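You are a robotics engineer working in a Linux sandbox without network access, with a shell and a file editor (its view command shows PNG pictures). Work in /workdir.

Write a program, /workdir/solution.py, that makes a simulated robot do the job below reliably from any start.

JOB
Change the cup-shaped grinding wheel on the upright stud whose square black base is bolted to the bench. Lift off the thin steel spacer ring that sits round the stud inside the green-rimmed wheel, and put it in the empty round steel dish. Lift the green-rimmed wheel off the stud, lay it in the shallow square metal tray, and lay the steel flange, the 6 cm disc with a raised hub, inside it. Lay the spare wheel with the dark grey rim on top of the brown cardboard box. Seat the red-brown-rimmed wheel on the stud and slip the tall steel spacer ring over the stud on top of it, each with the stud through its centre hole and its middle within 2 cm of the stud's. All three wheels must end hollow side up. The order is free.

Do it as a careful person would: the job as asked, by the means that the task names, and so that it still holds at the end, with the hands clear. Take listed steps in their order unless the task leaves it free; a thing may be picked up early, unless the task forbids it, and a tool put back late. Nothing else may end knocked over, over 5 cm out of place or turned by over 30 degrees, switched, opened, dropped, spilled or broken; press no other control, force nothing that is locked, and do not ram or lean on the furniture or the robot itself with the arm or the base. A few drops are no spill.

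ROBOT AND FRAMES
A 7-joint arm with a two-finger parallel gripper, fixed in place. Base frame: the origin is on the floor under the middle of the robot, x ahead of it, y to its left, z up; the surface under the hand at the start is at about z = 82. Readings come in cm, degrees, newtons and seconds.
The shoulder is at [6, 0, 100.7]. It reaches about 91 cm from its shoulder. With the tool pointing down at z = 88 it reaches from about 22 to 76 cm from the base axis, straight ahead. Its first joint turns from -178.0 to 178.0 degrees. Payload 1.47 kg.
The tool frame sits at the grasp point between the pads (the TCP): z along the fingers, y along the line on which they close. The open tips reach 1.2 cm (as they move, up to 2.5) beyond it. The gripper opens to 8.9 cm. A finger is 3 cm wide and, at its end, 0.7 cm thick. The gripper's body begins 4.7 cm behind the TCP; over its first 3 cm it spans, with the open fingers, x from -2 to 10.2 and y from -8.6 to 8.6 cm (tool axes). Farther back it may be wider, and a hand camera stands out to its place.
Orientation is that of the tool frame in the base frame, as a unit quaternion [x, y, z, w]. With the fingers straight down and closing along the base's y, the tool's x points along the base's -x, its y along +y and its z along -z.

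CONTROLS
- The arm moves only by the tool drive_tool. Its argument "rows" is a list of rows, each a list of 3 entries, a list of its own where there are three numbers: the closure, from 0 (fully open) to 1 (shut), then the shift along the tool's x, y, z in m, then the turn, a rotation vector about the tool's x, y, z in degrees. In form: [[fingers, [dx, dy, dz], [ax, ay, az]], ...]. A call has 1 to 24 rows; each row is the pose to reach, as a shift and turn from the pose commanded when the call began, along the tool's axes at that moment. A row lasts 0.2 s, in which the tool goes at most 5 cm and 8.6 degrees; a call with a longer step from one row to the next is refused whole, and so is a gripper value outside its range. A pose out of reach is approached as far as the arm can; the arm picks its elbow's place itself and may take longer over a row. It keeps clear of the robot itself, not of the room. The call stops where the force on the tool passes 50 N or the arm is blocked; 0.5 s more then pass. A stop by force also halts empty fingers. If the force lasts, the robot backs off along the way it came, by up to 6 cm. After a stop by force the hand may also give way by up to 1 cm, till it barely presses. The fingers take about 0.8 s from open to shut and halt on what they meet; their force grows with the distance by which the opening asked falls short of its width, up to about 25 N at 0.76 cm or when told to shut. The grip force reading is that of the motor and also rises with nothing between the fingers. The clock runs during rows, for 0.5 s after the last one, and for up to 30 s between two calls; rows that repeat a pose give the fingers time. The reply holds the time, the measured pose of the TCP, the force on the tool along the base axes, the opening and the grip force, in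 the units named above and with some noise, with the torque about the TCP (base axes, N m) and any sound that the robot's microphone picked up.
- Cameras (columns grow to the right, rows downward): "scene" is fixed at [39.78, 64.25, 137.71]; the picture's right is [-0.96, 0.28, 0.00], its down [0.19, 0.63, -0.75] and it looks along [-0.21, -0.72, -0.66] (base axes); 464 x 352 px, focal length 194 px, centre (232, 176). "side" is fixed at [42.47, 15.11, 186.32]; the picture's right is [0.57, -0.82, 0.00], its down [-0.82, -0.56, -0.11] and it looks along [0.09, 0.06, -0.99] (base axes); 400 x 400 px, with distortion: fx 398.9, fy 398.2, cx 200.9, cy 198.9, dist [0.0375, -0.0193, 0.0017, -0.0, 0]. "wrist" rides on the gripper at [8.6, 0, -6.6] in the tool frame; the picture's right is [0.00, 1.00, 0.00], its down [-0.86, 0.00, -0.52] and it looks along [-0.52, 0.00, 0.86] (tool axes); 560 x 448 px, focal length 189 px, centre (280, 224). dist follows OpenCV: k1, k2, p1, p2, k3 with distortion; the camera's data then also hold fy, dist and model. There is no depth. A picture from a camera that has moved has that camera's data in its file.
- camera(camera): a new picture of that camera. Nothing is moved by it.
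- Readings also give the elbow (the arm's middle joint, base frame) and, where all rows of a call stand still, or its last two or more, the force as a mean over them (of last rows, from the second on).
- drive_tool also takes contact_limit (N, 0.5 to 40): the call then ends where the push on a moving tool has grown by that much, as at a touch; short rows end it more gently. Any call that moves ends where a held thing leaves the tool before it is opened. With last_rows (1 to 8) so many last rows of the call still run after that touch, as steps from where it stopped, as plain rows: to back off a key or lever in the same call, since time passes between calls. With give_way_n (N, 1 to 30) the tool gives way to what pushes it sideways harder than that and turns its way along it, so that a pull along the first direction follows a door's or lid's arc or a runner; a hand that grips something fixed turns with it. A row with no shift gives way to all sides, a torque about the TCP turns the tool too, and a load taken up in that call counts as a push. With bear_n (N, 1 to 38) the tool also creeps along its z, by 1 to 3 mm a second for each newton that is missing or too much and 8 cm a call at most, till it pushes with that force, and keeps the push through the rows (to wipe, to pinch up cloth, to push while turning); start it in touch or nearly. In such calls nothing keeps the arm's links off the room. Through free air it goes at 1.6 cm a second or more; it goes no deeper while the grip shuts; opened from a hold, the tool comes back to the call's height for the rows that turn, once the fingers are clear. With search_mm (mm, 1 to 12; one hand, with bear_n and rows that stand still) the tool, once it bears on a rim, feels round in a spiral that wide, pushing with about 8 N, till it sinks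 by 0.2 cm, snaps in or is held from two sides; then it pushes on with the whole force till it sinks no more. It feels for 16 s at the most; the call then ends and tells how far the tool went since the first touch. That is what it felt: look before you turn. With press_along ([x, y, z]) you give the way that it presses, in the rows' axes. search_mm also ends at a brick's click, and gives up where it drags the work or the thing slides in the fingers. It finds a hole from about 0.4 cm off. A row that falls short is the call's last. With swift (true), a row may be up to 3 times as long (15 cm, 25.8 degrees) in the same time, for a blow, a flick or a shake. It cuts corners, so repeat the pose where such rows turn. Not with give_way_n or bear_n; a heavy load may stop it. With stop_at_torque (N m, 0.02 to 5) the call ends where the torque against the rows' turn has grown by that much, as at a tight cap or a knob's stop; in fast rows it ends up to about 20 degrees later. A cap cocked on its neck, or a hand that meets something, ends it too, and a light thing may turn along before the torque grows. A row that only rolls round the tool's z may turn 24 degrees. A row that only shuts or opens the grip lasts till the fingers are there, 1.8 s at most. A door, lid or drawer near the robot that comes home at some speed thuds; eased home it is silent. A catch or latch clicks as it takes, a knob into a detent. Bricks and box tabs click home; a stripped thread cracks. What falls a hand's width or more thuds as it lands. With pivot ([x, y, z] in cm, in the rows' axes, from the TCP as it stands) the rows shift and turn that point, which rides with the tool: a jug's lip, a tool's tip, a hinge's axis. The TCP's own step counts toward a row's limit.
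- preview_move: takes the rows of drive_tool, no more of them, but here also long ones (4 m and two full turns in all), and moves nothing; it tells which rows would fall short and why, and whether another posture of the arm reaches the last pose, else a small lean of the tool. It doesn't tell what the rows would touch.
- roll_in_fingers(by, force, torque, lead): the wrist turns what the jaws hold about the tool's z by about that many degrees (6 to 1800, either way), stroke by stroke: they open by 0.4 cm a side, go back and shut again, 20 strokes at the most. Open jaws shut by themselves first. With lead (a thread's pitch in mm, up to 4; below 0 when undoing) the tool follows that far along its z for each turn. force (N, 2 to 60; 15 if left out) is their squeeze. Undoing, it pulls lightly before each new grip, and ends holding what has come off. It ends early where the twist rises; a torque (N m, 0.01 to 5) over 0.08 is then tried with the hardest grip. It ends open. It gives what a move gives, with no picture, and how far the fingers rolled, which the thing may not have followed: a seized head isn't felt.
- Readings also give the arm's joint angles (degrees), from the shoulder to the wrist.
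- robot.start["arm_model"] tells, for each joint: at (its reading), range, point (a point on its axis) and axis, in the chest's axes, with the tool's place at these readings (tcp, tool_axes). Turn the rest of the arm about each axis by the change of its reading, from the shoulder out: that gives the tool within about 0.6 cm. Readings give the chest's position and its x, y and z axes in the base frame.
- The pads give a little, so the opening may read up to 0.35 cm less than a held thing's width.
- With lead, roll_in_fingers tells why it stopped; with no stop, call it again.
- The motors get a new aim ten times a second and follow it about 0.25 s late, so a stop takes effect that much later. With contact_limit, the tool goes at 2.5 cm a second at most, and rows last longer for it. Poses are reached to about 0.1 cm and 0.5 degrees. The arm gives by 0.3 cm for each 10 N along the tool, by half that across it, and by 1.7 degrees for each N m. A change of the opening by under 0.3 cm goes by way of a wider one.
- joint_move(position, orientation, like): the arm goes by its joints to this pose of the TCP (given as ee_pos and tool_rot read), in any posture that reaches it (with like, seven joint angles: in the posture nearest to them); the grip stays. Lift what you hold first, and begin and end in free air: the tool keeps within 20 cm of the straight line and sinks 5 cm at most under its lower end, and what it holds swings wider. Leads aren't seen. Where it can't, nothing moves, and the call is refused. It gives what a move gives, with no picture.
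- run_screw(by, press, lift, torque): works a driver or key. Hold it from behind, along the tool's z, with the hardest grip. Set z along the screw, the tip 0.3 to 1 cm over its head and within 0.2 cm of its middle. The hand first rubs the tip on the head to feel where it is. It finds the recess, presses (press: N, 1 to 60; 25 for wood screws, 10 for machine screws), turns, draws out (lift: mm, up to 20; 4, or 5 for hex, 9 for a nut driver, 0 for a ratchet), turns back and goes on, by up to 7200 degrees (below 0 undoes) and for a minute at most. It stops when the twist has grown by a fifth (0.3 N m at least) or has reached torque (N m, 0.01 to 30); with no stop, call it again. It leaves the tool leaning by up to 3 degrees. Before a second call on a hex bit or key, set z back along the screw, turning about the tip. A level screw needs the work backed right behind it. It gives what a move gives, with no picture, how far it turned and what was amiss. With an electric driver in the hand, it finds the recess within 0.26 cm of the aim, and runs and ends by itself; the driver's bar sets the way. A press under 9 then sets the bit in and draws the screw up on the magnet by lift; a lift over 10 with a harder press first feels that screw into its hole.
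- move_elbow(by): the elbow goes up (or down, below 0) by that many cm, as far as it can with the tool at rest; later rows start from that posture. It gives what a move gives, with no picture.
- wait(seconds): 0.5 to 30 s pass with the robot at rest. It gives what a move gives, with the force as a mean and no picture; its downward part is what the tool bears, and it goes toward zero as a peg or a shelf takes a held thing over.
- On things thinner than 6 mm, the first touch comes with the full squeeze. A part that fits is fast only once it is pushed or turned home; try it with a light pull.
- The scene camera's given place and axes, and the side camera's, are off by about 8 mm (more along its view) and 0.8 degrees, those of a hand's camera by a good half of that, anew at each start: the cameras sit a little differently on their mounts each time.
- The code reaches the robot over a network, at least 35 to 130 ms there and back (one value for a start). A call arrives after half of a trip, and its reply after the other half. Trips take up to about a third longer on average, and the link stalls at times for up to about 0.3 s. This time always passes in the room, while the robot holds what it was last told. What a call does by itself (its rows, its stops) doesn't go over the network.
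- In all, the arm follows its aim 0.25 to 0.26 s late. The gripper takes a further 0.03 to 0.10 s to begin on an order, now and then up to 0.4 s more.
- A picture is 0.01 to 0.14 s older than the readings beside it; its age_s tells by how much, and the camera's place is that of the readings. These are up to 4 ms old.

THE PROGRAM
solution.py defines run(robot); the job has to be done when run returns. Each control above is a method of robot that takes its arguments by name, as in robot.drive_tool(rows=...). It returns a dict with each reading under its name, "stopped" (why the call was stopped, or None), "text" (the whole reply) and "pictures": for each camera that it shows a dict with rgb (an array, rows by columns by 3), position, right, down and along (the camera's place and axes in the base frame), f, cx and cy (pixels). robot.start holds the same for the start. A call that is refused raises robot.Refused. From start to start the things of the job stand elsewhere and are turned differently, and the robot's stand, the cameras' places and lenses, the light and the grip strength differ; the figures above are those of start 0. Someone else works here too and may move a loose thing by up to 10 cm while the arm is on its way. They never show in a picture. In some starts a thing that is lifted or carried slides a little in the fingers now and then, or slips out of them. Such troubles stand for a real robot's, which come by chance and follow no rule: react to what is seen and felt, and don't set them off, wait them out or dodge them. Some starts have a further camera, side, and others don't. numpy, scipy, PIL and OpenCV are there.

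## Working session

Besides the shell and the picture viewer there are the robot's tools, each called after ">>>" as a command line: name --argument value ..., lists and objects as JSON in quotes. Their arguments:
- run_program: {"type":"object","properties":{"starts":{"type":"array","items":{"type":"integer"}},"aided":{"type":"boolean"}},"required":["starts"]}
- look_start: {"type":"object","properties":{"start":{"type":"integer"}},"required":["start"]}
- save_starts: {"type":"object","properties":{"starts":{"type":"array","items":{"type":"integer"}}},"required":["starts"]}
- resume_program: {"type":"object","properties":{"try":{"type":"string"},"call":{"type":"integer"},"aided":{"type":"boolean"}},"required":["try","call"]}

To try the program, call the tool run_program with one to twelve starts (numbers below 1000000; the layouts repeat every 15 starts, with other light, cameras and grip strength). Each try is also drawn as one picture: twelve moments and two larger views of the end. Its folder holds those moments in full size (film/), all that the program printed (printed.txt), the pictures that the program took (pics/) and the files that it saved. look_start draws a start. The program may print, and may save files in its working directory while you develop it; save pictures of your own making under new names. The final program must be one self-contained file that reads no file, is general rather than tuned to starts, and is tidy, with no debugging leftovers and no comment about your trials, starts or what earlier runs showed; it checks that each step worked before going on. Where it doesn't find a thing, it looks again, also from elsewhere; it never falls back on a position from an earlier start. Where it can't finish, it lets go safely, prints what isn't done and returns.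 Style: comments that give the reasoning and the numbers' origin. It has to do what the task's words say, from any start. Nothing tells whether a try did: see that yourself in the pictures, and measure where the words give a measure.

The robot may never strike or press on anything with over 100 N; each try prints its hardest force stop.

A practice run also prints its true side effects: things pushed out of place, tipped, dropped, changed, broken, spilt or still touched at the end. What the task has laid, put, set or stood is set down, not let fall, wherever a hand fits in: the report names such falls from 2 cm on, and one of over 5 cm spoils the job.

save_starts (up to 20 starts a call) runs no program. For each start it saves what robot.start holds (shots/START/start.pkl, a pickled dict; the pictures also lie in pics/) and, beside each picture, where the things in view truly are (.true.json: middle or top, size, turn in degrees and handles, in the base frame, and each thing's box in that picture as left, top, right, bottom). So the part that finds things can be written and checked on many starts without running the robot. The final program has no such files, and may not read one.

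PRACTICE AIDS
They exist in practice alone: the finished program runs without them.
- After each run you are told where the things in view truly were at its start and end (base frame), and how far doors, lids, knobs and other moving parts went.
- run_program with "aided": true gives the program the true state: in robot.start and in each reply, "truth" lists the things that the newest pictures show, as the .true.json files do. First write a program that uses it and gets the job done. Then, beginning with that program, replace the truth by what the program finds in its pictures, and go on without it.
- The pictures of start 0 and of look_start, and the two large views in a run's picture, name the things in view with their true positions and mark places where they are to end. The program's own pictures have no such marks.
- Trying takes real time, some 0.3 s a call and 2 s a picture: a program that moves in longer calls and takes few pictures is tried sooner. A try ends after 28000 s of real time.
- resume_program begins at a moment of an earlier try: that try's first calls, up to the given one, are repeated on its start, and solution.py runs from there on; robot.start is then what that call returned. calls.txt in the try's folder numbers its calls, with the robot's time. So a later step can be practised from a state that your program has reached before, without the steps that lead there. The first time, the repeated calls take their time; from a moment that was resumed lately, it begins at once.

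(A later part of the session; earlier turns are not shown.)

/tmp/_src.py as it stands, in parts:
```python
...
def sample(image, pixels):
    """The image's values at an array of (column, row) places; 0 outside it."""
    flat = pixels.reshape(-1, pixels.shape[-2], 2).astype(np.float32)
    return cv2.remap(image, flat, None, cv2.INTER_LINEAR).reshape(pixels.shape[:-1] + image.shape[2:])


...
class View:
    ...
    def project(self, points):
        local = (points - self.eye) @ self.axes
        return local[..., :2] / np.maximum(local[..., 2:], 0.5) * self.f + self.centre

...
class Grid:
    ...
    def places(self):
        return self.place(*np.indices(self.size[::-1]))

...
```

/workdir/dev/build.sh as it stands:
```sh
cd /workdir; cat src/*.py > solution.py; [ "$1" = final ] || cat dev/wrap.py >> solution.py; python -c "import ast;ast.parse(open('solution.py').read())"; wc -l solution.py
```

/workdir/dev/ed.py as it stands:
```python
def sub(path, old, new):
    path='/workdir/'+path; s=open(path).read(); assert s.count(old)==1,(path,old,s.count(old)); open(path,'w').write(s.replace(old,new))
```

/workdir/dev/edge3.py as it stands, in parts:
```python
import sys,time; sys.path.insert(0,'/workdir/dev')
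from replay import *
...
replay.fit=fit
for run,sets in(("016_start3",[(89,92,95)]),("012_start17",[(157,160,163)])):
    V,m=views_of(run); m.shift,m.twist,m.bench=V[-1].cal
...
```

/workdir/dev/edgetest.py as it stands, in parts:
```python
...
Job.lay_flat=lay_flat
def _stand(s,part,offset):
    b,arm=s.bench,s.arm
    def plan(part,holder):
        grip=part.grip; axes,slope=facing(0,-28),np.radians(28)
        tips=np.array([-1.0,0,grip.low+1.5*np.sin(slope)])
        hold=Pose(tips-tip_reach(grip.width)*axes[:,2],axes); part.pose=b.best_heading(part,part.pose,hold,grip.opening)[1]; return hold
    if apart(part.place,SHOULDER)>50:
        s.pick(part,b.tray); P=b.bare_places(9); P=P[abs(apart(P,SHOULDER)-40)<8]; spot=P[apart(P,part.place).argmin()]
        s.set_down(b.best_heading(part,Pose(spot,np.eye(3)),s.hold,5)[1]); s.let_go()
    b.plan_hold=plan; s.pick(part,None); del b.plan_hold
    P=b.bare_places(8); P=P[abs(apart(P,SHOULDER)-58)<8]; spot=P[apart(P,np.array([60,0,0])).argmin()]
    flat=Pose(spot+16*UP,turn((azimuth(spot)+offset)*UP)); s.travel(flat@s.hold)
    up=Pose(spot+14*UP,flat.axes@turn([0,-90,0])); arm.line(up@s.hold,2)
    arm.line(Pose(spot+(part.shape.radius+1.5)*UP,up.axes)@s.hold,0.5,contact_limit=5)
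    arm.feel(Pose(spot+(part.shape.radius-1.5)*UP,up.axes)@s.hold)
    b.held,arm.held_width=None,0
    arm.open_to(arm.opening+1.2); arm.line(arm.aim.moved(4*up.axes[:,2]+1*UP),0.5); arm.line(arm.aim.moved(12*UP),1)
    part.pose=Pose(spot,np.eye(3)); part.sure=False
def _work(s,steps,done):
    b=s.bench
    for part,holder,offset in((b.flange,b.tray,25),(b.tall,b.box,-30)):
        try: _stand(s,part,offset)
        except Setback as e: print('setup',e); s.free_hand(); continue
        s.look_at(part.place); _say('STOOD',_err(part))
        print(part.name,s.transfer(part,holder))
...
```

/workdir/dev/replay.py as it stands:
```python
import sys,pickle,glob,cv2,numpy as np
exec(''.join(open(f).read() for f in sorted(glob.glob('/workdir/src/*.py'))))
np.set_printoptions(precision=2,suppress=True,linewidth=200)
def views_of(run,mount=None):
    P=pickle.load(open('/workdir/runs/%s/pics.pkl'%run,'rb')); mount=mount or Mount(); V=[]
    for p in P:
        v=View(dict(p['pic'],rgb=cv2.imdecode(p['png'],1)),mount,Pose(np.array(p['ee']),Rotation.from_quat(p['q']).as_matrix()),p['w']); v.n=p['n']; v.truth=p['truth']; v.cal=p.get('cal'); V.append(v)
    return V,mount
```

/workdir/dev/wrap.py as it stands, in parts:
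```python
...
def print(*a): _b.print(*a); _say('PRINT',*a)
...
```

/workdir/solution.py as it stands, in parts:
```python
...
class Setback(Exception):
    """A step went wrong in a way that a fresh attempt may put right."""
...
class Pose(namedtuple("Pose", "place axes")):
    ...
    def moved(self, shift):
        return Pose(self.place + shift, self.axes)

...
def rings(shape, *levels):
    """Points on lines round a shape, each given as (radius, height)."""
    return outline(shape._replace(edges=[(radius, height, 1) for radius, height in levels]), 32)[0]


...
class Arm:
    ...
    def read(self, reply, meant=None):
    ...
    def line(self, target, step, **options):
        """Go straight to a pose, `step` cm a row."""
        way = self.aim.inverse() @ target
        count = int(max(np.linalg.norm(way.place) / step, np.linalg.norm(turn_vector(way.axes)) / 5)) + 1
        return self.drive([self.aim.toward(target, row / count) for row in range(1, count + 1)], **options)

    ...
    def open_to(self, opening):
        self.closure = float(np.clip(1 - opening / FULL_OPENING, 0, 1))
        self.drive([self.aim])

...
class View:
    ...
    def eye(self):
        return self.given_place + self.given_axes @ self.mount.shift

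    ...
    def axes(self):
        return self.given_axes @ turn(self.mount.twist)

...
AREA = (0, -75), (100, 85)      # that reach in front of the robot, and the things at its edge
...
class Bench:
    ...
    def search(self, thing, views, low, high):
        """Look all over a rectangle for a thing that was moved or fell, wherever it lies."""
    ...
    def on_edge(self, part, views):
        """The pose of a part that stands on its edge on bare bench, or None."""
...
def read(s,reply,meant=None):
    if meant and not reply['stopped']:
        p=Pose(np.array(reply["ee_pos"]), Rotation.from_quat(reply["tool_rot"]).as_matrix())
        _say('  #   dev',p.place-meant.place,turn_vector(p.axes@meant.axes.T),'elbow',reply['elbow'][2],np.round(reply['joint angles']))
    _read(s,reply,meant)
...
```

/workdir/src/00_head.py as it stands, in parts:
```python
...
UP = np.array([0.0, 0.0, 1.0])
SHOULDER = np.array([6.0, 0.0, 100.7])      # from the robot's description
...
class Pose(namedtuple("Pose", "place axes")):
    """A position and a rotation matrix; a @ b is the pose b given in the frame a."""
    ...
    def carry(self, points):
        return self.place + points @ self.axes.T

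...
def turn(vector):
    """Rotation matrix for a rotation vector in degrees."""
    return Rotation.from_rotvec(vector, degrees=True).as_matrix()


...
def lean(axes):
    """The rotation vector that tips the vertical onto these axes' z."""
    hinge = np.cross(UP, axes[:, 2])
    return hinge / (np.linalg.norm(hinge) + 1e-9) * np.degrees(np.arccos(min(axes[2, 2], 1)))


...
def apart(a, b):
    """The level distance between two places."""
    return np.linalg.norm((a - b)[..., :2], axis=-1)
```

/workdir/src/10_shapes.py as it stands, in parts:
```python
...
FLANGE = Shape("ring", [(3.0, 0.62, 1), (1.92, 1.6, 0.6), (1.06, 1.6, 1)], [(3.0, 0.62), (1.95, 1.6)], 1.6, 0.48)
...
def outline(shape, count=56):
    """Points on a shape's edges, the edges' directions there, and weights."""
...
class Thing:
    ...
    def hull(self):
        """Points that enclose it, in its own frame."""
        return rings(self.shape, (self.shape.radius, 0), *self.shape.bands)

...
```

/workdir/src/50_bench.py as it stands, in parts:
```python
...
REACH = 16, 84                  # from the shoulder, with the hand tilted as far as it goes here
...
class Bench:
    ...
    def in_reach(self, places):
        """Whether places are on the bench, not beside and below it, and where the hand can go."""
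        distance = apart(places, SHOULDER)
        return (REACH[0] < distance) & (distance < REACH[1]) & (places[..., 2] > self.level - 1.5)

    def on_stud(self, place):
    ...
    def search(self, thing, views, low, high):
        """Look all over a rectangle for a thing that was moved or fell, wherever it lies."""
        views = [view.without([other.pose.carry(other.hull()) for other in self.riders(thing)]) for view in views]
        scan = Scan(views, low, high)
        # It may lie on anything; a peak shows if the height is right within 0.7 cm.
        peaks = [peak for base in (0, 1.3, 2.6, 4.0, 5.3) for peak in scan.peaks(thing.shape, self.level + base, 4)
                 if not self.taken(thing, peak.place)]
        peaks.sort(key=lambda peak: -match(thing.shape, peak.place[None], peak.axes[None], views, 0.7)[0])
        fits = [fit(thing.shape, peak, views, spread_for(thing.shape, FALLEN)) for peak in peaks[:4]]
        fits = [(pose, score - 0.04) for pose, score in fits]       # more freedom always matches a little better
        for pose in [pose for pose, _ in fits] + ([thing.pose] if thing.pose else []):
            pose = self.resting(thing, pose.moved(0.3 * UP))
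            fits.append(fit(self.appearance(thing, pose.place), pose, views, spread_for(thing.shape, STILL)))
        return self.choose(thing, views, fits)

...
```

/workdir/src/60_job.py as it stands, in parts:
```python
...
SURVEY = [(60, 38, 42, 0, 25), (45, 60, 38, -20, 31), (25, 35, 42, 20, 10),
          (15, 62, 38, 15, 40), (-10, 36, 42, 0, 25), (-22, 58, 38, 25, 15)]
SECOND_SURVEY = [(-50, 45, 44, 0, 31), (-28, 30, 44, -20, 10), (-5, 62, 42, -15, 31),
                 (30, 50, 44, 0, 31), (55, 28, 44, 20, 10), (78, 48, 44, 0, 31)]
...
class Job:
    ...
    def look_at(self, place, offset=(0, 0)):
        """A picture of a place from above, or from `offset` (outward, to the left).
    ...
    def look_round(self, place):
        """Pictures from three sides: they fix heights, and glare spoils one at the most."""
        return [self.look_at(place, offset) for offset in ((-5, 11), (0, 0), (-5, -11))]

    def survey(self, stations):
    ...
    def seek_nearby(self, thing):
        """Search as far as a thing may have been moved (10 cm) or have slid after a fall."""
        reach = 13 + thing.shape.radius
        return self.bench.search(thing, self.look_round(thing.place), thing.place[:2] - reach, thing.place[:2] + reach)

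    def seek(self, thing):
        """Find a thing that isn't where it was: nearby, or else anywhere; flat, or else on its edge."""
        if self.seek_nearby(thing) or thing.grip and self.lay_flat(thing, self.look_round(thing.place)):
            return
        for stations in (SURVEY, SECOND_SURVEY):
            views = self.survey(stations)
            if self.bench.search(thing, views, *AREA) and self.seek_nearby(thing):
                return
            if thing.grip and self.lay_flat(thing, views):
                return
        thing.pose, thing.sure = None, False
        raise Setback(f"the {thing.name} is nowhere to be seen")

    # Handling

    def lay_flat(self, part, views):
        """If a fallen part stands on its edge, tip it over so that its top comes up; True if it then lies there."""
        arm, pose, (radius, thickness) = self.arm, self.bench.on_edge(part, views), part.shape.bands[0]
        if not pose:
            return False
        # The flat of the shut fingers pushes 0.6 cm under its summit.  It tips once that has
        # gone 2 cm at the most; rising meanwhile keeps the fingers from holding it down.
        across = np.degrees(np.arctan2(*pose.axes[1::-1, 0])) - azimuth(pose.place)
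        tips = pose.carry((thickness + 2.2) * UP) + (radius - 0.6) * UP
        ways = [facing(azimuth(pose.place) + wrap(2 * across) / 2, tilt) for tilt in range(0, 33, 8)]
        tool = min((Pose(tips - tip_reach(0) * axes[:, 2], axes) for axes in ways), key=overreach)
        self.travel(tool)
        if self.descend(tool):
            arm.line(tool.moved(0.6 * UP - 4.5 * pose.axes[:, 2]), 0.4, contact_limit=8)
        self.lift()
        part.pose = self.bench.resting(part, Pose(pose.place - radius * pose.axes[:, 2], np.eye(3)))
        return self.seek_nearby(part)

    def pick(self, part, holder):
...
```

>>> run_program --starts '[3,14]' --aided true

```text
start 3: the program ran to its end; ended at 503 s after 250 calls; force stops 0; side effects: none; picture: runs/017_start3/film.png
truly, at the start (base frame, cm): spacer ring middle [75.0, 25.5, 87.3], turned -45.0 degrees; steel parts dish middle [77.4, -17.2, 84.1], turned -103.0 degrees; cup wheel middle [75.0, 25.5, 87.6], turned -45.0 degrees; weighing tray middle [53.6, 20.4, 82.9], turned 84.0 degrees; wheel flange middle [64.6, 10.7, 82.8], turned -166.0 degrees; cup wheel middle [52.6, -12.0, 83.6], turned -167.0 degrees; wheel box middle [32.2, 7.1, 84.2], turned 166.0 degrees; cup wheel middle [77.0, 5.7, 83.6], turned -120.0 degrees; mounting stud seat top [75.0, 25.5, 86.0], turned -45.0 degrees; spacer ring middle [65.2, 40.2, 83.0], turned -44.0 degrees; degreaser bottle middle [15.7, 33.8, 93.2], turned -45.0 degrees; felt dauber middle [22.6, 26.9, 86.2], turned -45.0 degrees; sponge middle [46.2, 34.9, 83.6]; measuring jug middle [45.1, 56.4, 89.2], turned 155.0 degrees
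truly, at the end (base frame, cm): spacer ring middle [75.0, 25.5, 87.3], turned -45.0 degrees; steel parts dish middle [77.4, -17.2, 84.1], turned -103.0 degrees; cup wheel middle [75.0, 25.5, 87.6], turned -45.0 degrees; weighing tray middle [53.6, 20.4, 82.9], turned 84.0 degrees; wheel flange middle [56.2, -1.2, 82.8], turned 10.0 degrees; cup wheel middle [52.6, -12.0, 83.6], turned -167.0 degrees; wheel box middle [32.2, 7.1, 84.2], turned 166.0 degrees; cup wheel middle [77.0, 5.7, 83.6], turned -120.0 degrees; mounting stud seat top [75.0, 25.5, 86.0], turned -45.0 degrees; spacer ring middle [32.2, 7.0, 87.5], turned -40.0 degrees; felt dauber middle [22.6, 26.9, 86.2], turned -45.0 degrees; degreaser bottle middle [15.7, 33.8, 93.2], turned -45.0 degrees; left bench drawer middle [46.9, 5.8, 70.9], slid to 0.0 (shut 0.0, open 36.0); sponge middle [46.2, 34.9, 83.6]
truly, parts that move: left bench drawer slides from 0 (shut) to 360 (open) mm: 0 at the start, 0 to 0 on the way, 0 at the end; near grinder main switch turns from 0 (shut) to 90 (open) degrees: 0 at the start, 0 to 0 on the way, 0 at the end; degreaser bottle trigger turns from 0 (shut) to 20 (open) degrees: -0 at the start, -0 to -0 on the way, -0 at the end
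flange: the flange is nowhere to be seen
flange False
tall ring True
Not done: thin ring to the dish
Not done: green-rimmed wheel to the tray
Not done: flange to the green-rimmed wheel (not found: flange)
Not done: red-brown-rimmed wheel to the stud
Not done: tall ring to the red-brown-rimmed wheel
Not done: grey-rimmed wheel to the box

start 14: the program ran to its end; ended at 254 s after 125 calls; force stops 0; side effects: none; picture: runs/017_start14/film.png
truly, at the start (base frame, cm): spacer ring middle [71.0, 25.0, 87.3], turned -90.0 degrees; steel parts dish middle [52.0, -13.6, 84.1], turned -16.0 degrees; cup wheel middle [71.0, 25.0, 87.6], turned -90.0 degrees; weighing tray middle [55.0, 34.7, 82.9], turned -90.0 degrees; wheel flange middle [35.6, 3.1, 82.8], turned 4.0 degrees; cup wheel middle [39.9, 20.1, 83.6], turned 34.0 degrees; wheel box middle [33.8, 35.9, 84.2], turned 113.0 degrees; cup wheel middle [47.3, 3.7, 83.6], turned 43.0 degrees; mounting stud seat top [71.0, 25.0, 86.0], turned -90.0 degrees; spacer ring middle [72.1, 4.1, 83.0], turned 120.0 degrees; sponge middle [53.5, 47.7, 83.6]; left bench drawer middle [37.3, 31.0, 70.9], slid to 0.0 (shut 0.0, open 36.0); oil pad tin middle [68.0, 47.7, 83.5], turned -90.0 degrees
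truly, at the end (base frame, cm): spacer ring middle [71.0, 25.0, 87.3], turned -90.0 degrees; steel parts dish middle [51.9, -13.7, 84.1], turned -14.0 degrees; cup wheel middle [71.0, 25.0, 87.6], turned -90.0 degrees; weighing tray middle [55.0, 34.7, 82.9], turned -90.0 degrees; wheel flange middle [54.8, 35.0, 83.2], turned 75.0 degrees; cup wheel middle [39.9, 20.1, 83.6], turned 34.0 degrees; wheel box middle [33.8, 35.9, 84.2], turned 113.0 degrees; cup wheel middle [47.3, 3.7, 83.6], turned 43.0 degrees; mounting stud seat top [71.0, 25.0, 86.0], turned -90.0 degrees; spacer ring middle [72.6, 13.8, 83.0], turned 115.0 degrees; knurled flange nut middle [73.0, -5.3, 84.4], turned -90.0 degrees; near grinder start button middle [92.5, -5.5, 101.5], slid to -0.0 (shut 0.0, open 0.4); clamp plate middle [84.0, -19.3, 82.8], turned -93.0 degrees; setting block middle [68.0, -22.3, 83.2], turned -86.0 degrees; near grinder stop button middle [92.5, -11.8, 101.5], slid to -0.0 (shut 0.0, open 0.4); near grinder main switch middle [92.1, -5.5, 109.0], turned to 0.0 degrees (shut 0.0, open 90.0)
truly, parts that move: left bench drawer slides from 0 (shut) to 360 (open) mm: 0 at the start, 0 to 0 on the way, 0 at the end; near grinder main switch turns from 0 (shut) to 90 (open) degrees: 0 at the start, 0 to 0 on the way, 0 at the end; near grinder start button slides from 0 (shut) to 4 (open) mm: -0 at the start, -0 to -0 on the way, -0 at the end; near grinder stop button slides from 0 (shut) to 4 (open) mm: -0 at the start, -0 to -0 on the way, -0 at the end
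flange True
setup it isn't to be seen where it was
Not done: thin ring to the dish
Not done: green-rimmed wheel to the tray
Not done: flange to the green-rimmed wheel
Not done: red-brown-rimmed wheel to the stud
Not done: tall ring to the red-brown-rimmed wheel
Not done: grey-rimmed wheel to the box
```

```bash
cd /workdir && for r in runs/017_*; do echo $r; grep "STOOD\|lay_flat\|choose\|PRINT\|passed its" $r/log.txt | grep -v "Not done" | cut -c1-200 | tail -n +10; done
```

```text
runs/017_start14
STOOD err [ 0.8   0.2  -2.19] tilt 90
< choose flange False (array([60.  ,  0.  , 82.01]), array([0., 0., 0.]), 'err [ 0.8   0.2  -2.19] tilt 90') | [(0.41, [47.2, 3.9, 81.3]), (0.4, [47.4, 3.8, 81.3]), (0.35, [47.6, 3.9, 82.0]), (0.35, [
< choose flange True (array([62.29,  1.21, 82.01]), array([ 0.,  0., -0.]), 'err [-0.01  0.11  0.01] tilt 0') | [(0.71, [62.3, 1.2, 82.0]), (0.71, [62.3, 1.2, 82.0]), (0.71, [62.3, 1.2, 82.0]), (0.67,
< lay_flat True [(0.57, array([ 23.56, -41.38,  85.01]), array([-0.75,  0.66,  0.  ])), (0.56, array([ 23.77, -41.13,  85.01]), array([-0.75,  0.66,  0.  ])), (0.27, array([58.29,  0.03, 85.01]), arra
PRINT flange True
PRINT setup it isn't to be seen where it was
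runs/017_start3
STOOD err [ 0.7   0.3  -2.23] tilt 90
< choose flange False (array([60.  ,  0.  , 81.97]), array([0., 0., 0.]), 'err [ 0.7   0.3  -2.23] tilt 90') | [(0.44, [77.0, 5.7, 81.3]), (0.38, [76.3, 5.7, 82.0]), (0.37, [52.8, -12.2, 81.3]), (0.31
< choose flange False (array([62.71,  1.28, 81.97]), array([0., 0., 0.]), 'err [ 6.61  2.58 -0.03] tilt 180') | [(0.46, [56.0, -1.5, 82.2]), (0.46, [56.0, -1.5, 82.2]), (0.46, [77.1, 5.6, 81.3]), (0.4
< lay_flat False [(0.29, array([58.85,  0.89, 84.97]), array([0.89, 0.46, 0.  ])), (0.28, array([58.4 , -0.21, 84.97]), array([0.88, 0.48, 0.  ])), (0.29, array([58.85,  0.89, 84.97]), array([0.89, 0.
< choose flange False (array([62.71,  1.28, 81.97]), array([0., 0., 0.]), 'err [ 6.61  2.58 -0.03] tilt 180') | [(0.45, [56.2, -1.3, 82.0]), (0.44, [56.4, -1.6, 82.1]), (0.43, [77.0, 5.5, 81.3]), (0.3
< choose flange False (array([25.85, 31.16, 81.97]), array([0., 0., 0.]), 'err [-30.25  32.46  -0.03] tilt 180') | [(0.23, [22.5, 27.7, 88.5]), (0.23, [22.9, 26.3, 82.0]), (0.23, [22.9, 26.3, 82.0]), 
< lay_flat False [(0.29, array([23.44, 29.38, 84.97]), array([-0.8 , -0.59,  0.  ])), (0.24, array([25.73, 27.08, 84.97]), array([-0.83, -0.56,  0.  ])), (0.19, array([65.62, 53.83, 84.97]), array([-0
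< choose flange False (array([25.85, 31.16, 81.97]), array([0., 0., 0.]), 'err [-30.25  32.46  -0.03] tilt 180') | [(0.43, [52.6, -12.3, 81.3]), (0.42, [77.0, 5.6, 81.3]), (0.4, [56.2, -1.3, 82.0]), (
< lay_flat False [(0.21, array([64.09, 56.21, 84.97]), array([-0.91,  0.42,  0.  ])), (0.21, array([64.1 , 56.22, 84.97]), array([-0.91,  0.42,  0.  ])), (0.22, array([64.08, 56.2 , 84.97]), array([-0
PRINT flange: the flange is nowhere to be seen
PRINT flange False
STOOD err [-3.3   1.2  -0.03] tilt 0
< choose tall ring True (array([63.36, -1.25, 81.97]), array([ 0.,  0., -0.]), 'err [ 0.06 -0.05 -0.03] tilt 0') | [(0.79, [63.4, -1.2, 82.0]), (0.79, [63.4, -1.2, 82.0]), (0.75, [63.3, -1.2, 82.0]), 
PRINT tall ring True
```

```bash
cd /workdir && cat > dev/edge6.py <<'EOF'
import sys,time; sys.path.insert(0,'/workdir/dev')
from replay import *
pts=outline(FLANGE._replace(kind='arch',edges=[(1.92,1.15,1)]))[0][14:42]
for run in('016_start3','012_start17','017_start3','017_start14'):
    V,m=views_of(run); m.shift,m.twist,m.bench=V[-1].cal; out=[]
    for v in V:
        t=[t for t in v.truth if 'flange' in t['name'] and 'wheel' in t['name'] and abs(t.get('tilt',0)-90)<5]
        if not t: continue
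        t=t[0]; ax=turn(t['yaw']*UP)@turn([90,0,0]); T=Pose(np.r_[t['centre'][:2],m.bench+3]-0.8*ax[:,2],ax); W=T@Pose(0.62*UP,turn([0,180,0]))
        out.append((round(float((v.eye-T.place)@ax[:,2])),round(float(np.linalg.norm(v.eye-T.place))),round(float(np.subtract(*[sample(v.tones[...,0],v.project(p.carry(pts))[None]).mean() for p in (T,W)])),2)))
    print(run,ax[:,2],out[:16])
EOF
python dev/edge6.py
```

```text
016_start3 [-0.87 -0.48  0.  ] [(1, 21, 0.79), (1, 23, 0.25), (1, 21, 0.77), (10, 24, -0.32), (1, 23, 0.21), (1, 21, 0.77), (10, 24, -0.31), (-4, 24, 0.81), (11, 24, -0.41)]
012_start17 [ 0.42 -0.91  0.  ] [(-16, 25, 0.16), (-6, 21, 0.96), (4, 20, 0.15), (-24, 50, 0.87), (-23, 41, 0.61), (-2, 42, 0.39), (8, 36, 0.1), (19, 49, 0.1), (40, 55, -0.36), (41, 71, -0.36), (21, 58, 0.04), (29, 47, -0.5), (-7, 40, 0.83), (-16, 52, 0.89), (-24, 54, 0.91), (23, 28, 0.0)]
017_start3 [-0.9  -0.44  0.  ] [(0, 21, 0.62), (1, 23, 0.08), (0, 21, 0.64), (10, 24, -0.36), (1, 23, 0.06), (0, 21, 0.63), (10, 24, -0.33)]
017_start14 [0.9  0.44 0.  ] [(1, 21, 0.67), (1, 23, 0.61), (2, 21, 0.66), (-9, 23, 0.1), (1, 23, 0.62), (2, 21, 0.66), (-9, 23, 0.12)]
```

```bash
cd /workdir && sed -i 's/\[None\]).mean() for/[None]).max() for/; s/\[0\]\[14:42\]/[0]/' dev/edge6.py && python dev/edge6.py
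```

```text
016_start3 [-0.87 -0.48  0.  ] [(1, 21, 0.96), (1, 23, 0.6), (1, 21, 0.96), (10, 24, -0.36), (1, 23, 0.64), (1, 21, 0.96), (10, 24, -0.3), (-4, 24, 0.91), (11, 24, -0.45)]
012_start17 [ 0.42 -0.91  0.  ] [(-16, 25, 0.23), (-6, 21, 0.44), (4, 20, 0.62), (-24, 50, 0.43), (-23, 41, 0.15), (-2, 42, 0.83), (8, 36, 0.58), (19, 49, 0.48), (40, 55, -0.46), (41, 71, -0.18), (21, 58, 0.39), (29, 47, -0.46), (-7, 40, 0.97), (-16, 52, 0.66), (-24, 54, 0.46), (23, 28, -0.32)]
017_start3 [-0.9  -0.44  0.  ] [(0, 21, 0.79), (1, 23, 0.49), (0, 21, 0.77), (10, 24, -0.31), (1, 23, 0.38), (0, 21, 0.77), (10, 24, -0.23)]
017_start14 [0.9  0.44 0.  ] [(1, 21, 0.89), (1, 23, 0.75), (2, 21, 0.88), (-9, 23, -0.01), (1, 23, 0.75), (2, 21, 0.87), (-9, 23, -0.0)]
```

```bash
cd /workdir && cat > /tmp/e.py <<'EOF'
import sys; sys.path.insert(0,'/workdir/dev')
from ed import sub
s=open('src/60_job.py').read()
a=s.index("    def seek(self, thing):"); b=s.index("    # Handling")
open('src/60_job.py','w').write(s[:a]+'''    def seek(self, thing):
        """Find a thing that isn't where it was: nearby, or else anywhere, or else standing on its edge."""
        last_seen = thing.place
        if self.seek_nearby(thing):
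            return
        for stations in (SURVEY, SECOND_SURVEY):
            views = self.survey(stations)
            if self.bench.search(thing, views, *AREA) and self.seek_nearby(thing):
                return
        standing = thing.grip and self.bench.on_edge(thing, views + self.look_round(last_seen))
        if standing:
            self.tip_over(thing, standing)
            if self.seek_nearby(thing):
                return
        thing.pose, thing.sure = None, False
        raise Setback(f"the {thing.name} is nowhere to be seen")

'''+s[b:])
s=open('src/60_job.py').read()
a=s.index("    def lay_flat(self"); b=s.index("        # The flat of the shut fingers")
open('src/60_job.py','w').write(s[:a]+'''    def tip_over(self, part, pose):
        """Push over a part that has landed on its edge, so that its top comes up."""
        radius, thickness = part.shape.bands[0]
        if thickness < part.shape.height:
            # Edges leave some doubt which side a hub is on; seen from above, its round wall has a highlight.
            view, wall = self.look_at(pose.place), rings(part.shape, (part.shape.bands[1][0], thickness + 0.5))
            pose = max(pose, pose @ Pose(thickness * UP, turn([0, 180, 0])), key=lambda side: sample(
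                view.tones[..., 0], view.project(side.carry(wall[wall[:, 1] > 0]))[None]).max())
'''+s[b:])
sub('src/60_job.py','''            arm.line(tool.moved(0.6 * UP - 4.5''','''            self.arm.line(tool.moved(0.6 * UP - 4.5''')
sub('src/60_job.py','''np.eye(3)))
        return self.seek_nearby(part)
''','''np.eye(3)))
''')
s=open('dev/edgetest.py').read()
s="\n_trace(Bench,'on_edge',lambda s,a,o:o and (o.place,o.axes[:,2]))\n_trace(Job,'tip_over')\n"+s[s.index('def _stand'):]
s=s.replace("for part,holder,offset in((b.flange,b.tray,25),(b.tall,b.box,-30)):","for part,holder,offset in((b.flange,b.tray,np.random.uniform(-50,50)),(b.tall,b.box,-30)):")
s=s.replace("arm.open_to(arm.opening+1.2); arm.line(arm.aim.moved(4*up.axes[:,2]+1*UP),0.5)","arm.open_to(arm.opening+1.2); arm.line(arm.aim.moved(-4*arm.aim.axes[:,2]),0.5)")
open('dev/edgetest.py','w').write(s)
EOF
python /tmp/e.py; sh dev/build.sh; cat dev/edgetest.py >> solution.py
```

```text
1391 solution.py
```

>>> run_program --starts '[3,6]' --aided true

```text
start 3: the program ran to its end; ended at 676 s after 340 calls; force stops 0; side effects: spacer tipped; picture: runs/018_start3/film.png
truly, at the start (base frame, cm): spacer ring middle [75.0, 25.5, 87.3], turned -45.0 degrees; steel parts dish middle [77.4, -17.2, 84.1], turned -103.0 degrees; cup wheel middle [75.0, 25.5, 87.6], turned -45.0 degrees; weighing tray middle [53.6, 20.4, 82.9], turned 84.0 degrees; wheel flange middle [64.6, 10.7, 82.8], turned -166.0 degrees; cup wheel middle [52.6, -12.0, 83.6], turned -167.0 degrees; wheel box middle [32.2, 7.1, 84.2], turned 166.0 degrees; cup wheel middle [77.0, 5.7, 83.6], turned -120.0 degrees; mounting stud seat top [75.0, 25.5, 86.0], turned -45.0 degrees; spacer ring middle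 [65.2, 40.2, 83.0], turned -44.0 degrees; degreaser bottle middle [15.7, 33.8, 93.2], turned -45.0 degrees; felt dauber middle [22.6, 26.9, 86.2], turned -45.0 degrees; sponge middle [46.2, 34.9, 83.6]; measuring jug middle [45.1, 56.4, 89.2], turned 155.0 degrees
truly, at the end (base frame, cm): spacer ring middle [75.0, 25.5, 87.3], turned -45.0 degrees; steel parts dish middle [77.4, -17.2, 84.1], turned -103.0 degrees; cup wheel middle [75.0, 25.5, 87.6], turned -45.0 degrees; weighing tray middle [53.6, 20.4, 82.9], turned 84.0 degrees; wheel flange middle [53.6, 20.1, 83.2], turned -155.0 degrees; cup wheel middle [52.6, -12.0, 83.6], turned -167.0 degrees; wheel box middle [32.2, 7.1, 84.2], turned 166.0 degrees; cup wheel middle [76.8, 5.3, 83.6], turned -118.0 degrees; mounting stud seat top [75.0, 25.5, 86.0], turned -45.0 degrees; spacer ring middle [59.4, 1.1, 83.7], turned -120.0 degrees; left bench drawer middle [46.9, 5.8, 70.9], slid to 0.0 (shut 0.0, open 36.0); knurled flange nut middle [97.4, 11.2, 84.4], turned -45.0 degrees; setting block middle [105.9, -4.4, 83.2], turned -41.0 degrees
truly, parts that move: left bench drawer slides from 0 (shut) to 360 (open) mm: 0 at the start, 0 to 0 on the way, 0 at the end; near grinder main switch turns from 0 (shut) to 90 (open) degrees: 0 at the start, 0 to 0 on the way, 0 at the end; degreaser bottle trigger turns from 0 (shut) to 20 (open) degrees: -0 at the start, -0 to -0 on the way, -0 at the end
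flange True
tall ring: the fingers can't get down beside it
tall ring: it isn't to be seen where it was
tall ring: the tall ring is nowhere to be seen
tall ring False
Not done: thin ring to the dish
Not done: green-rimmed wheel to the tray
Not done: flange to the green-rimmed wheel
Not done: red-brown-rimmed wheel to the stud
Not done: tall ring to the red-brown-rimmed wheel (not found: tall ring)
Not done: grey-rimmed wheel to the box

start 6: the program ran to its end; ended at 630 s after 300 calls; force stops 0; side effects: spacer tipped; picture: runs/018_start6/film.png
truly, at the start (base frame, cm): spacer ring middle [71.0, 25.0, 87.3], turned -90.0 degrees; steel parts dish middle [34.0, -13.9, 84.1], turned -22.0 degrees; cup wheel middle [71.0, 25.0, 87.6], turned -90.0 degrees; weighing tray middle [50.9, 39.0, 82.9], turned -90.0 degrees; wheel flange middle [46.0, 14.0, 82.8], turned -100.0 degrees; cup wheel middle [31.1, 26.1, 83.6], turned 180.0 degrees; wheel box middle [27.8, 42.7, 84.2], turned 3.0 degrees; cup wheel middle [57.2, 20.1, 83.6], turned -96.0 degrees; mounting stud seat top [71.0, 25.0, 86.0], turned -90.0 degrees; spacer ring middle [61.0, 30.8, 83.0], turned 76.0 degrees; sponge middle [49.4, 52.0, 83.6]; felt dauber middle [35.0, 63.0, 86.2], turned -90.0 degrees; degreaser bottle trigger middle [35.0, 75.9, 100.0], turned to -0.0 degrees (shut 0.0, open 20.0); degreaser bottle middle [35.0, 72.8, 93.2], turned -90.0 degrees
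truly, at the end (base frame, cm): spacer ring middle [71.0, 25.0, 87.3], turned -90.0 degrees; steel parts dish middle [34.0, -13.9, 84.1], turned -22.0 degrees; cup wheel middle [71.0, 25.0, 87.6], turned -90.0 degrees; weighing tray middle [50.9, 39.0, 82.9], turned -90.0 degrees; wheel flange middle [51.1, 38.7, 83.2], turned -84.0 degrees; cup wheel middle [31.1, 26.1, 83.6], turned 180.0 degrees; wheel box middle [27.8, 42.7, 84.2], turned 3.0 degrees; cup wheel middle [57.2, 20.1, 83.6], turned -96.0 degrees; mounting stud seat top [71.0, 25.0, 86.0], turned -90.0 degrees; spacer ring middle [58.7, -0.1, 83.7], turned 57.0 degrees; setting block middle [63.9, -18.0, 83.2], turned -86.0 degrees; knurled flange nut middle [68.9, -1.0, 84.4], turned -90.0 degrees; wire brush middle [60.9, -32.0, 84.0], turned -15.0 degrees; clamp plate middle [79.9, -15.0, 82.8], turned -93.0 degrees; bolt middle [46.4, -42.5, 82.9], turned -95.0 degrees; bolt middle [49.6, -43.3, 82.9], turned -87.0 degrees
truly, parts that move: degreaser bottle trigger turns from 0 (shut) to 20 (open) degrees: -0 at the start, -0 to -0 on the way, -0 at the end; left bench drawer slides from 0 (shut) to 360 (open) mm: 0 at the start, 0 to 0 on the way, 0 at the end; near grinder main switch turns from 0 (shut) to 90 (open) degrees: 0 at the start, 0 to 0 on the way, 0 at the end; near grinder start button slides from 0 (shut) to 4 (open) mm: -0 at the start, -0 to -0 on the way, -0 at the end; near grinder stop button slides from 0 (shut) to 4 (open) mm: -0 at the start, -0 to -0 on the way, -0 at the end; near grinder lamp switch turns from 0 (shut) to 60 (open) degrees: 0 at the start, 0 to 0 on the way, 0 at the end
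flange True
tall ring: the tall ring is nowhere to be seen
tall ring False
Not done: thin ring to the dish
Not done: green-rimmed wheel to the tray
Not done: flange to the green-rimmed wheel
Not done: red-brown-rimmed wheel to the stud
Not done: tall ring to the red-brown-rimmed wheel (not found: tall ring)
Not done: grey-rimmed wheel to the box
```

```bash
cd /workdir && for r in runs/018_*; do echo $r; grep "STOOD\|on_edge\|choose\|PRINT\|passed its" $r/log.txt | grep -v "Not done" | cut -c1-170 | tail -n +10; done
```

```text
runs/018_start3
STOOD err [ 0.6  -0.7  -2.13] tilt 90
< choose flange False (array([60.  ,  0.  , 81.97]), array([0., 0., 0.]), 'err [ 0.6  -0.7  -2.13] tilt 90') | [(0.36, [52.8, -12.2, 81.3]), (0.32, [75.4, 4.6, 82.9]), (0
< choose flange False (array([60.  ,  0.  , 81.97]), array([0., 0., 0.]), 'err [ 0.6  -0.7  -2.13] tilt 90') | [(0.43, [77.0, 5.6, 81.2]), (0.43, [77.0, 5.6, 81.2]), (0.3
< choose flange False (array([60.  ,  0.  , 81.97]), array([0., 0., 0.]), 'err [ 0.6  -0.7  -2.13] tilt 90') | [(0.43, [52.6, -12.3, 81.3]), (0.43, [52.6, -12.3, 81.3]), 
< on_edge flange (array([60.15,  0.55, 84.97]), array([-0.98,  0.21,  0.  ])) cpu 33.5
< choose flange True (array([62.9 , -0.14, 81.97]), array([-0.,  0.,  0.]), 'err [ 0.1  -0.14 -0.03] tilt 0') | [(0.68, [62.9, -0.1, 82.0]), (0.68, [62.9, -0.1, 82.0]), (
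PRINT flange True
STOOD err [ 0.6  -1.1  -0.73] tilt 90
< choose tall ring True (array([76.86,  5.56, 80.9 ]), array([-2.91,  4.08,  0.  ]), 'err [17.53  4.51 -1.8 ] tilt 90') | [(0.55, [76.9, 5.6, 80.9]), (0.36, [75.8, 5.8, 8
PRINT tall ring: the fingers can't get down beside it
< choose tall ring True (array([74.52,  3.91, 85.16]), array([ 32.58, -50.58,   0.  ]), 'err [14.39  2.34  1.95] tilt 90') | [(0.53, [74.5, 3.9, 85.2]), (0.52, [74.7, 3.6
PRINT tall ring: it isn't to be seen where it was
< choose tall ring False (array([74.52,  3.91, 85.16]), array([ 32.58, -50.58,   0.  ]), 'err [14.39  2.34  1.95] tilt 90') | [(0.42, [76.8, 5.1, 80.9]), (0.42, [76.8, 5.
< choose tall ring False (array([74.52,  3.91, 85.16]), array([ 32.58, -50.58,   0.  ]), 'err [14.39  2.34  1.95] tilt 90') | [(0.39, [22.8, 26.4, 82.0]), (0.37, [22.6, 2
< choose tall ring True (array([21.51, 26.7 , 88.23]), array([10.26, 35.42, -0.  ]), 'err [-37.31  25.43   5.33] tilt 90') | [(0.5, [21.5, 26.7, 88.2]), (0.49, [22.6, 27.
< choose tall ring False (array([21.51, 26.7 , 88.23]), array([10.26, 35.42, -0.  ]), 'err [-37.31  25.43   5.33] tilt 90') | [(0.44, [22.8, 26.8, 81.1]), (0.44, [22.8, 2
< on_edge tall ring None cpu 28.2
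PRINT tall ring: the tall ring is nowhere to be seen
PRINT tall ring False
runs/018_start6
STOOD err [ 0.5  -0.6  -2.18] tilt 90
< choose flange False (array([58.5 ,  0.  , 82.02]), array([0., 0., 0.]), 'err [ 0.5  -0.6  -2.18] tilt 90') | [(0.35, [57.0, 19.4, 82.9]), (0.35, [57.0, 19.4, 82.9]), (0
< choose flange True (array([57.14, 20.02, 81.31]), array([-1.94,  4.56,  0.  ]), 'err [-0.8  19.44 -2.89] tilt 90') | [(0.49, [57.1, 20.0, 81.3]), (0.41, [57.1, 20.0, 82
< choose flange False (array([57.14, 20.02, 81.31]), array([-1.94,  4.56,  0.  ]), 'err [-0.8  19.44 -2.89] tilt 90') | [(0.25, [60.0, 21.5, 84.8]), (0.23, [62.2, 21.1, 8
< choose flange True (array([31.05, 26.15, 81.32]), array([ 3.71,  4.86, -0.  ]), 'err [-26.88  25.5   -2.88] tilt 90') | [(0.51, [75.9, 62.2, 88.9]), (0.48, [31.1, 26.2,
< choose flange False (array([31.05, 26.15, 81.32]), array([ 3.71,  4.86, -0.  ]), 'err [-26.88  25.5   -2.88] tilt 90') | [(0.26, [34.0, 23.6, 84.5]), (0.21, [33.7, 23.0
< on_edge flange (array([58.76,  0.32, 85.02]), array([-0.94,  0.34,  0.  ])) cpu 46.0
< choose flange True (array([61.7 , -0.35, 82.02]), array([ 0.,  0., -0.]), 'err [ 0.1  -0.05  0.02] tilt 0') | [(0.7, [61.7, -0.4, 82.0]), (0.7, [61.7, -0.4, 82.0]), (0.
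PRINT flange True
STOOD err [ 0.7  -0.5  -0.68] tilt 90
< choose tall ring False (array([58.5 ,  0.  , 82.02]), array([0., 0., 0.]), 'err [ 0.7  -0.5  -0.68] tilt 90') | [(0.28, [57.1, 1.1, 82.8]), (0.28, [57.1, 1.1, 82.8]), (
< choose tall ring False (array([58.5 ,  0.  , 82.02]), array([0., 0., 0.]), 'err [ 0.7  -0.5  -0.68] tilt 90') | [(0.61, [31.8, 84.2, 88.2]), (0.43, [27.3, 83.0, 87.8]),
< choose tall ring False (array([58.5 ,  0.  , 82.02]), array([0., 0., 0.]), 'err [ 0.7  -0.5  -0.68] tilt 90') | [(0.42, [92.0, -55.2, 87.8]), (0.42, [92.5, -56.3, 87.1]
< on_edge tall ring (array([58.66, -0.04, 83.82]), array([-0.84,  0.54,  0.  ])) cpu 44.6
< choose tall ring False (array([60.18, -1.01, 82.02]), array([0., 0., 0.]), 'err [ 1.48 -0.91 -0.68] tilt 90') | [(0.27, [58.1, 0.6, 83.0]), (0.26, [58.8, -0.0, 82.0]), 
PRINT tall ring: the tall ring is nowhere to be seen
PRINT tall ring False
```

```bash
cd /workdir && grep -A14 "tip_over tall" runs/018_start6/log.txt | grep -v "dev\|text" | cut -c1-200; grep -A16 "tip_over flange" runs/018_start6/log.txt | grep -v "dev\|text" | cut -c1-200
```

```text
> tip_over tall ring
  #284 drive 7  t 599.9 [55.05, 2.01, 93.96] F [-0.4, -0.1, 0.2] w 0.0 
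  #285 drive 13 {'contact_limit': 5} t 603.1 [55.17, 2.34, 87.42] F [0.8, 0.1, 1.0] w 0.0 
  #286 drive 12 {'contact_limit': 8} t 606.1 [58.89, -0.16, 88.13] F [0.3, -0.8, 0.9] w 0.0 
  #287 drive 7 {'contact_limit': 20} t 608.1 [58.87, -0.25, 91.44] F [-0.5, -0.4, 0.5] w 0.0 
> seek_nearby tall ring
  #288 drive 2  t 609.2 [58.87, -0.02, 93.93] F [0.6, -0.1, -0.4] w 0.0 
  #289 drive 21  t 614.1 [53.28, 11.65, 94.37] F [-1.3, 0.1, -0.8] w 0.0 
  #290 wait 0 {'seconds': 0.6} t 615.3 [53.27, 11.63, 94.33] F [-0.3, -0.1, -0.2] w 0.0 
> tip_over flange
  #136 drive 12  t 310.6 [51.42, 0.27, 101.19] F [-1.0, -0.4, -0.2] w 0.03 
  #137 wait 0 {'seconds': 0.6} t 311.8 [51.4, 0.32, 101.24] F [-0.8, -0.4, -0.1] w 0.03 
  #138 pic 36
  #139 drive 12  t 315.0 [56.21, 1.33, 93.94] F [0.4, -0.6, -0.4] w 0.03 
  #140 drive 9 {'contact_limit': 5} t 317.4 [56.02, 1.33, 89.83] F [0.4, -0.3, -0.3] w 0.03 
  #141 drive 12 {'contact_limit': 8} t 320.4 [60.33, -0.32, 90.42] F [-0.1, 0.3, 0.2] w 0.03 
  #142 drive 7 {'contact_limit': 20} t 322.4 [60.31, -0.27, 93.8] F [-0.1, 0.1, -0.3] w 0.03 
> seek_nearby flange
  #143 drive 23  t 327.9 [54.53, 11.78, 94.28] F [0.0, -0.5, -0.7] w 0.03 
```

```bash
cd /workdir && cat > /tmp/e.py <<'EOF'
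import sys; sys.path.insert(0,'/workdir/dev')
from ed import sub
sub('src/60_job.py','''        # The flat of the shut fingers pushes 0.6 cm under its summit.  It tips once that has
        # gone 2 cm at the most; rising meanwhile keeps the fingers from holding it down.
''','''        # The flat of the shut fingers pushes well above its middle.  It tips after 2 cm
        # at the most; rising meanwhile keeps the fingers from holding it down.
''')
sub('src/60_job.py','''pose.carry((thickness + 2.2) * UP) + (radius - 0.6) * UP''','''pose.carry((part.shape.height + 1.5) * UP) + 0.35 * radius * UP''')
sub('src/50_bench.py','''        fits = [(pose, score - 0.04) for pose, score in fits]       # more freedom always matches a little better
        for pose in [pose for pose, _ in fits] + ([thing.pose] if thing.pose else []):
''','''        places = [pose for pose, _ in fits] + ([thing.pose] if thing.pose else [])
        # More freedom always matches a little better, even where the thing would be sunk in the bench.
        fits = [(pose, score - 0.04) for pose, score in fits
                if pose.carry(thing.hull())[:, 2].min() > self.level - 0.5 and np.linalg.norm(lean(pose.axes)) < 35]
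        for pose in places:
''')
sub('src/50_bench.py','''        """Whether places are on the bench, not beside and below it, and where the hand can go."""
        distance = apart(places, SHOULDER)
        return (REACH[0] < distance) & (distance < REACH[1]) & (places[..., 2] > self.level - 1.5)
''','''        distance = apart(places, SHOULDER)
        return (REACH[0] < distance) & (distance < REACH[1])
''')
sub('dev/edgetest.py',"for part,holder,offset in((b.flange,b.tray,np.random.uniform(-50,50)),(b.tall,b.box,-30)):","for part,holder,offset in((b.tall,b.box,-30),(b.flange,b.tray,np.random.uniform(-50,50))):")
EOF
python /tmp/e.py; grep -n "lean\|tilt" runs/01[0-3]*/log.txt | grep "choose" | grep -v "tilt 0'" | grep True | cut -c1-210 | head -20
```

```text
runs/012_start8/log.txt:358:< choose red-brown-rimmed wheel True (array([64.23, 34.26, 83.08]), array([-11.63,   8.55,   0.  ]), 'err [ 0.08 -0.01 -0.12] tilt 14') | [(0.7, [64.2, 34.3, 83.1]), (0.7, [64.2, 34.
```

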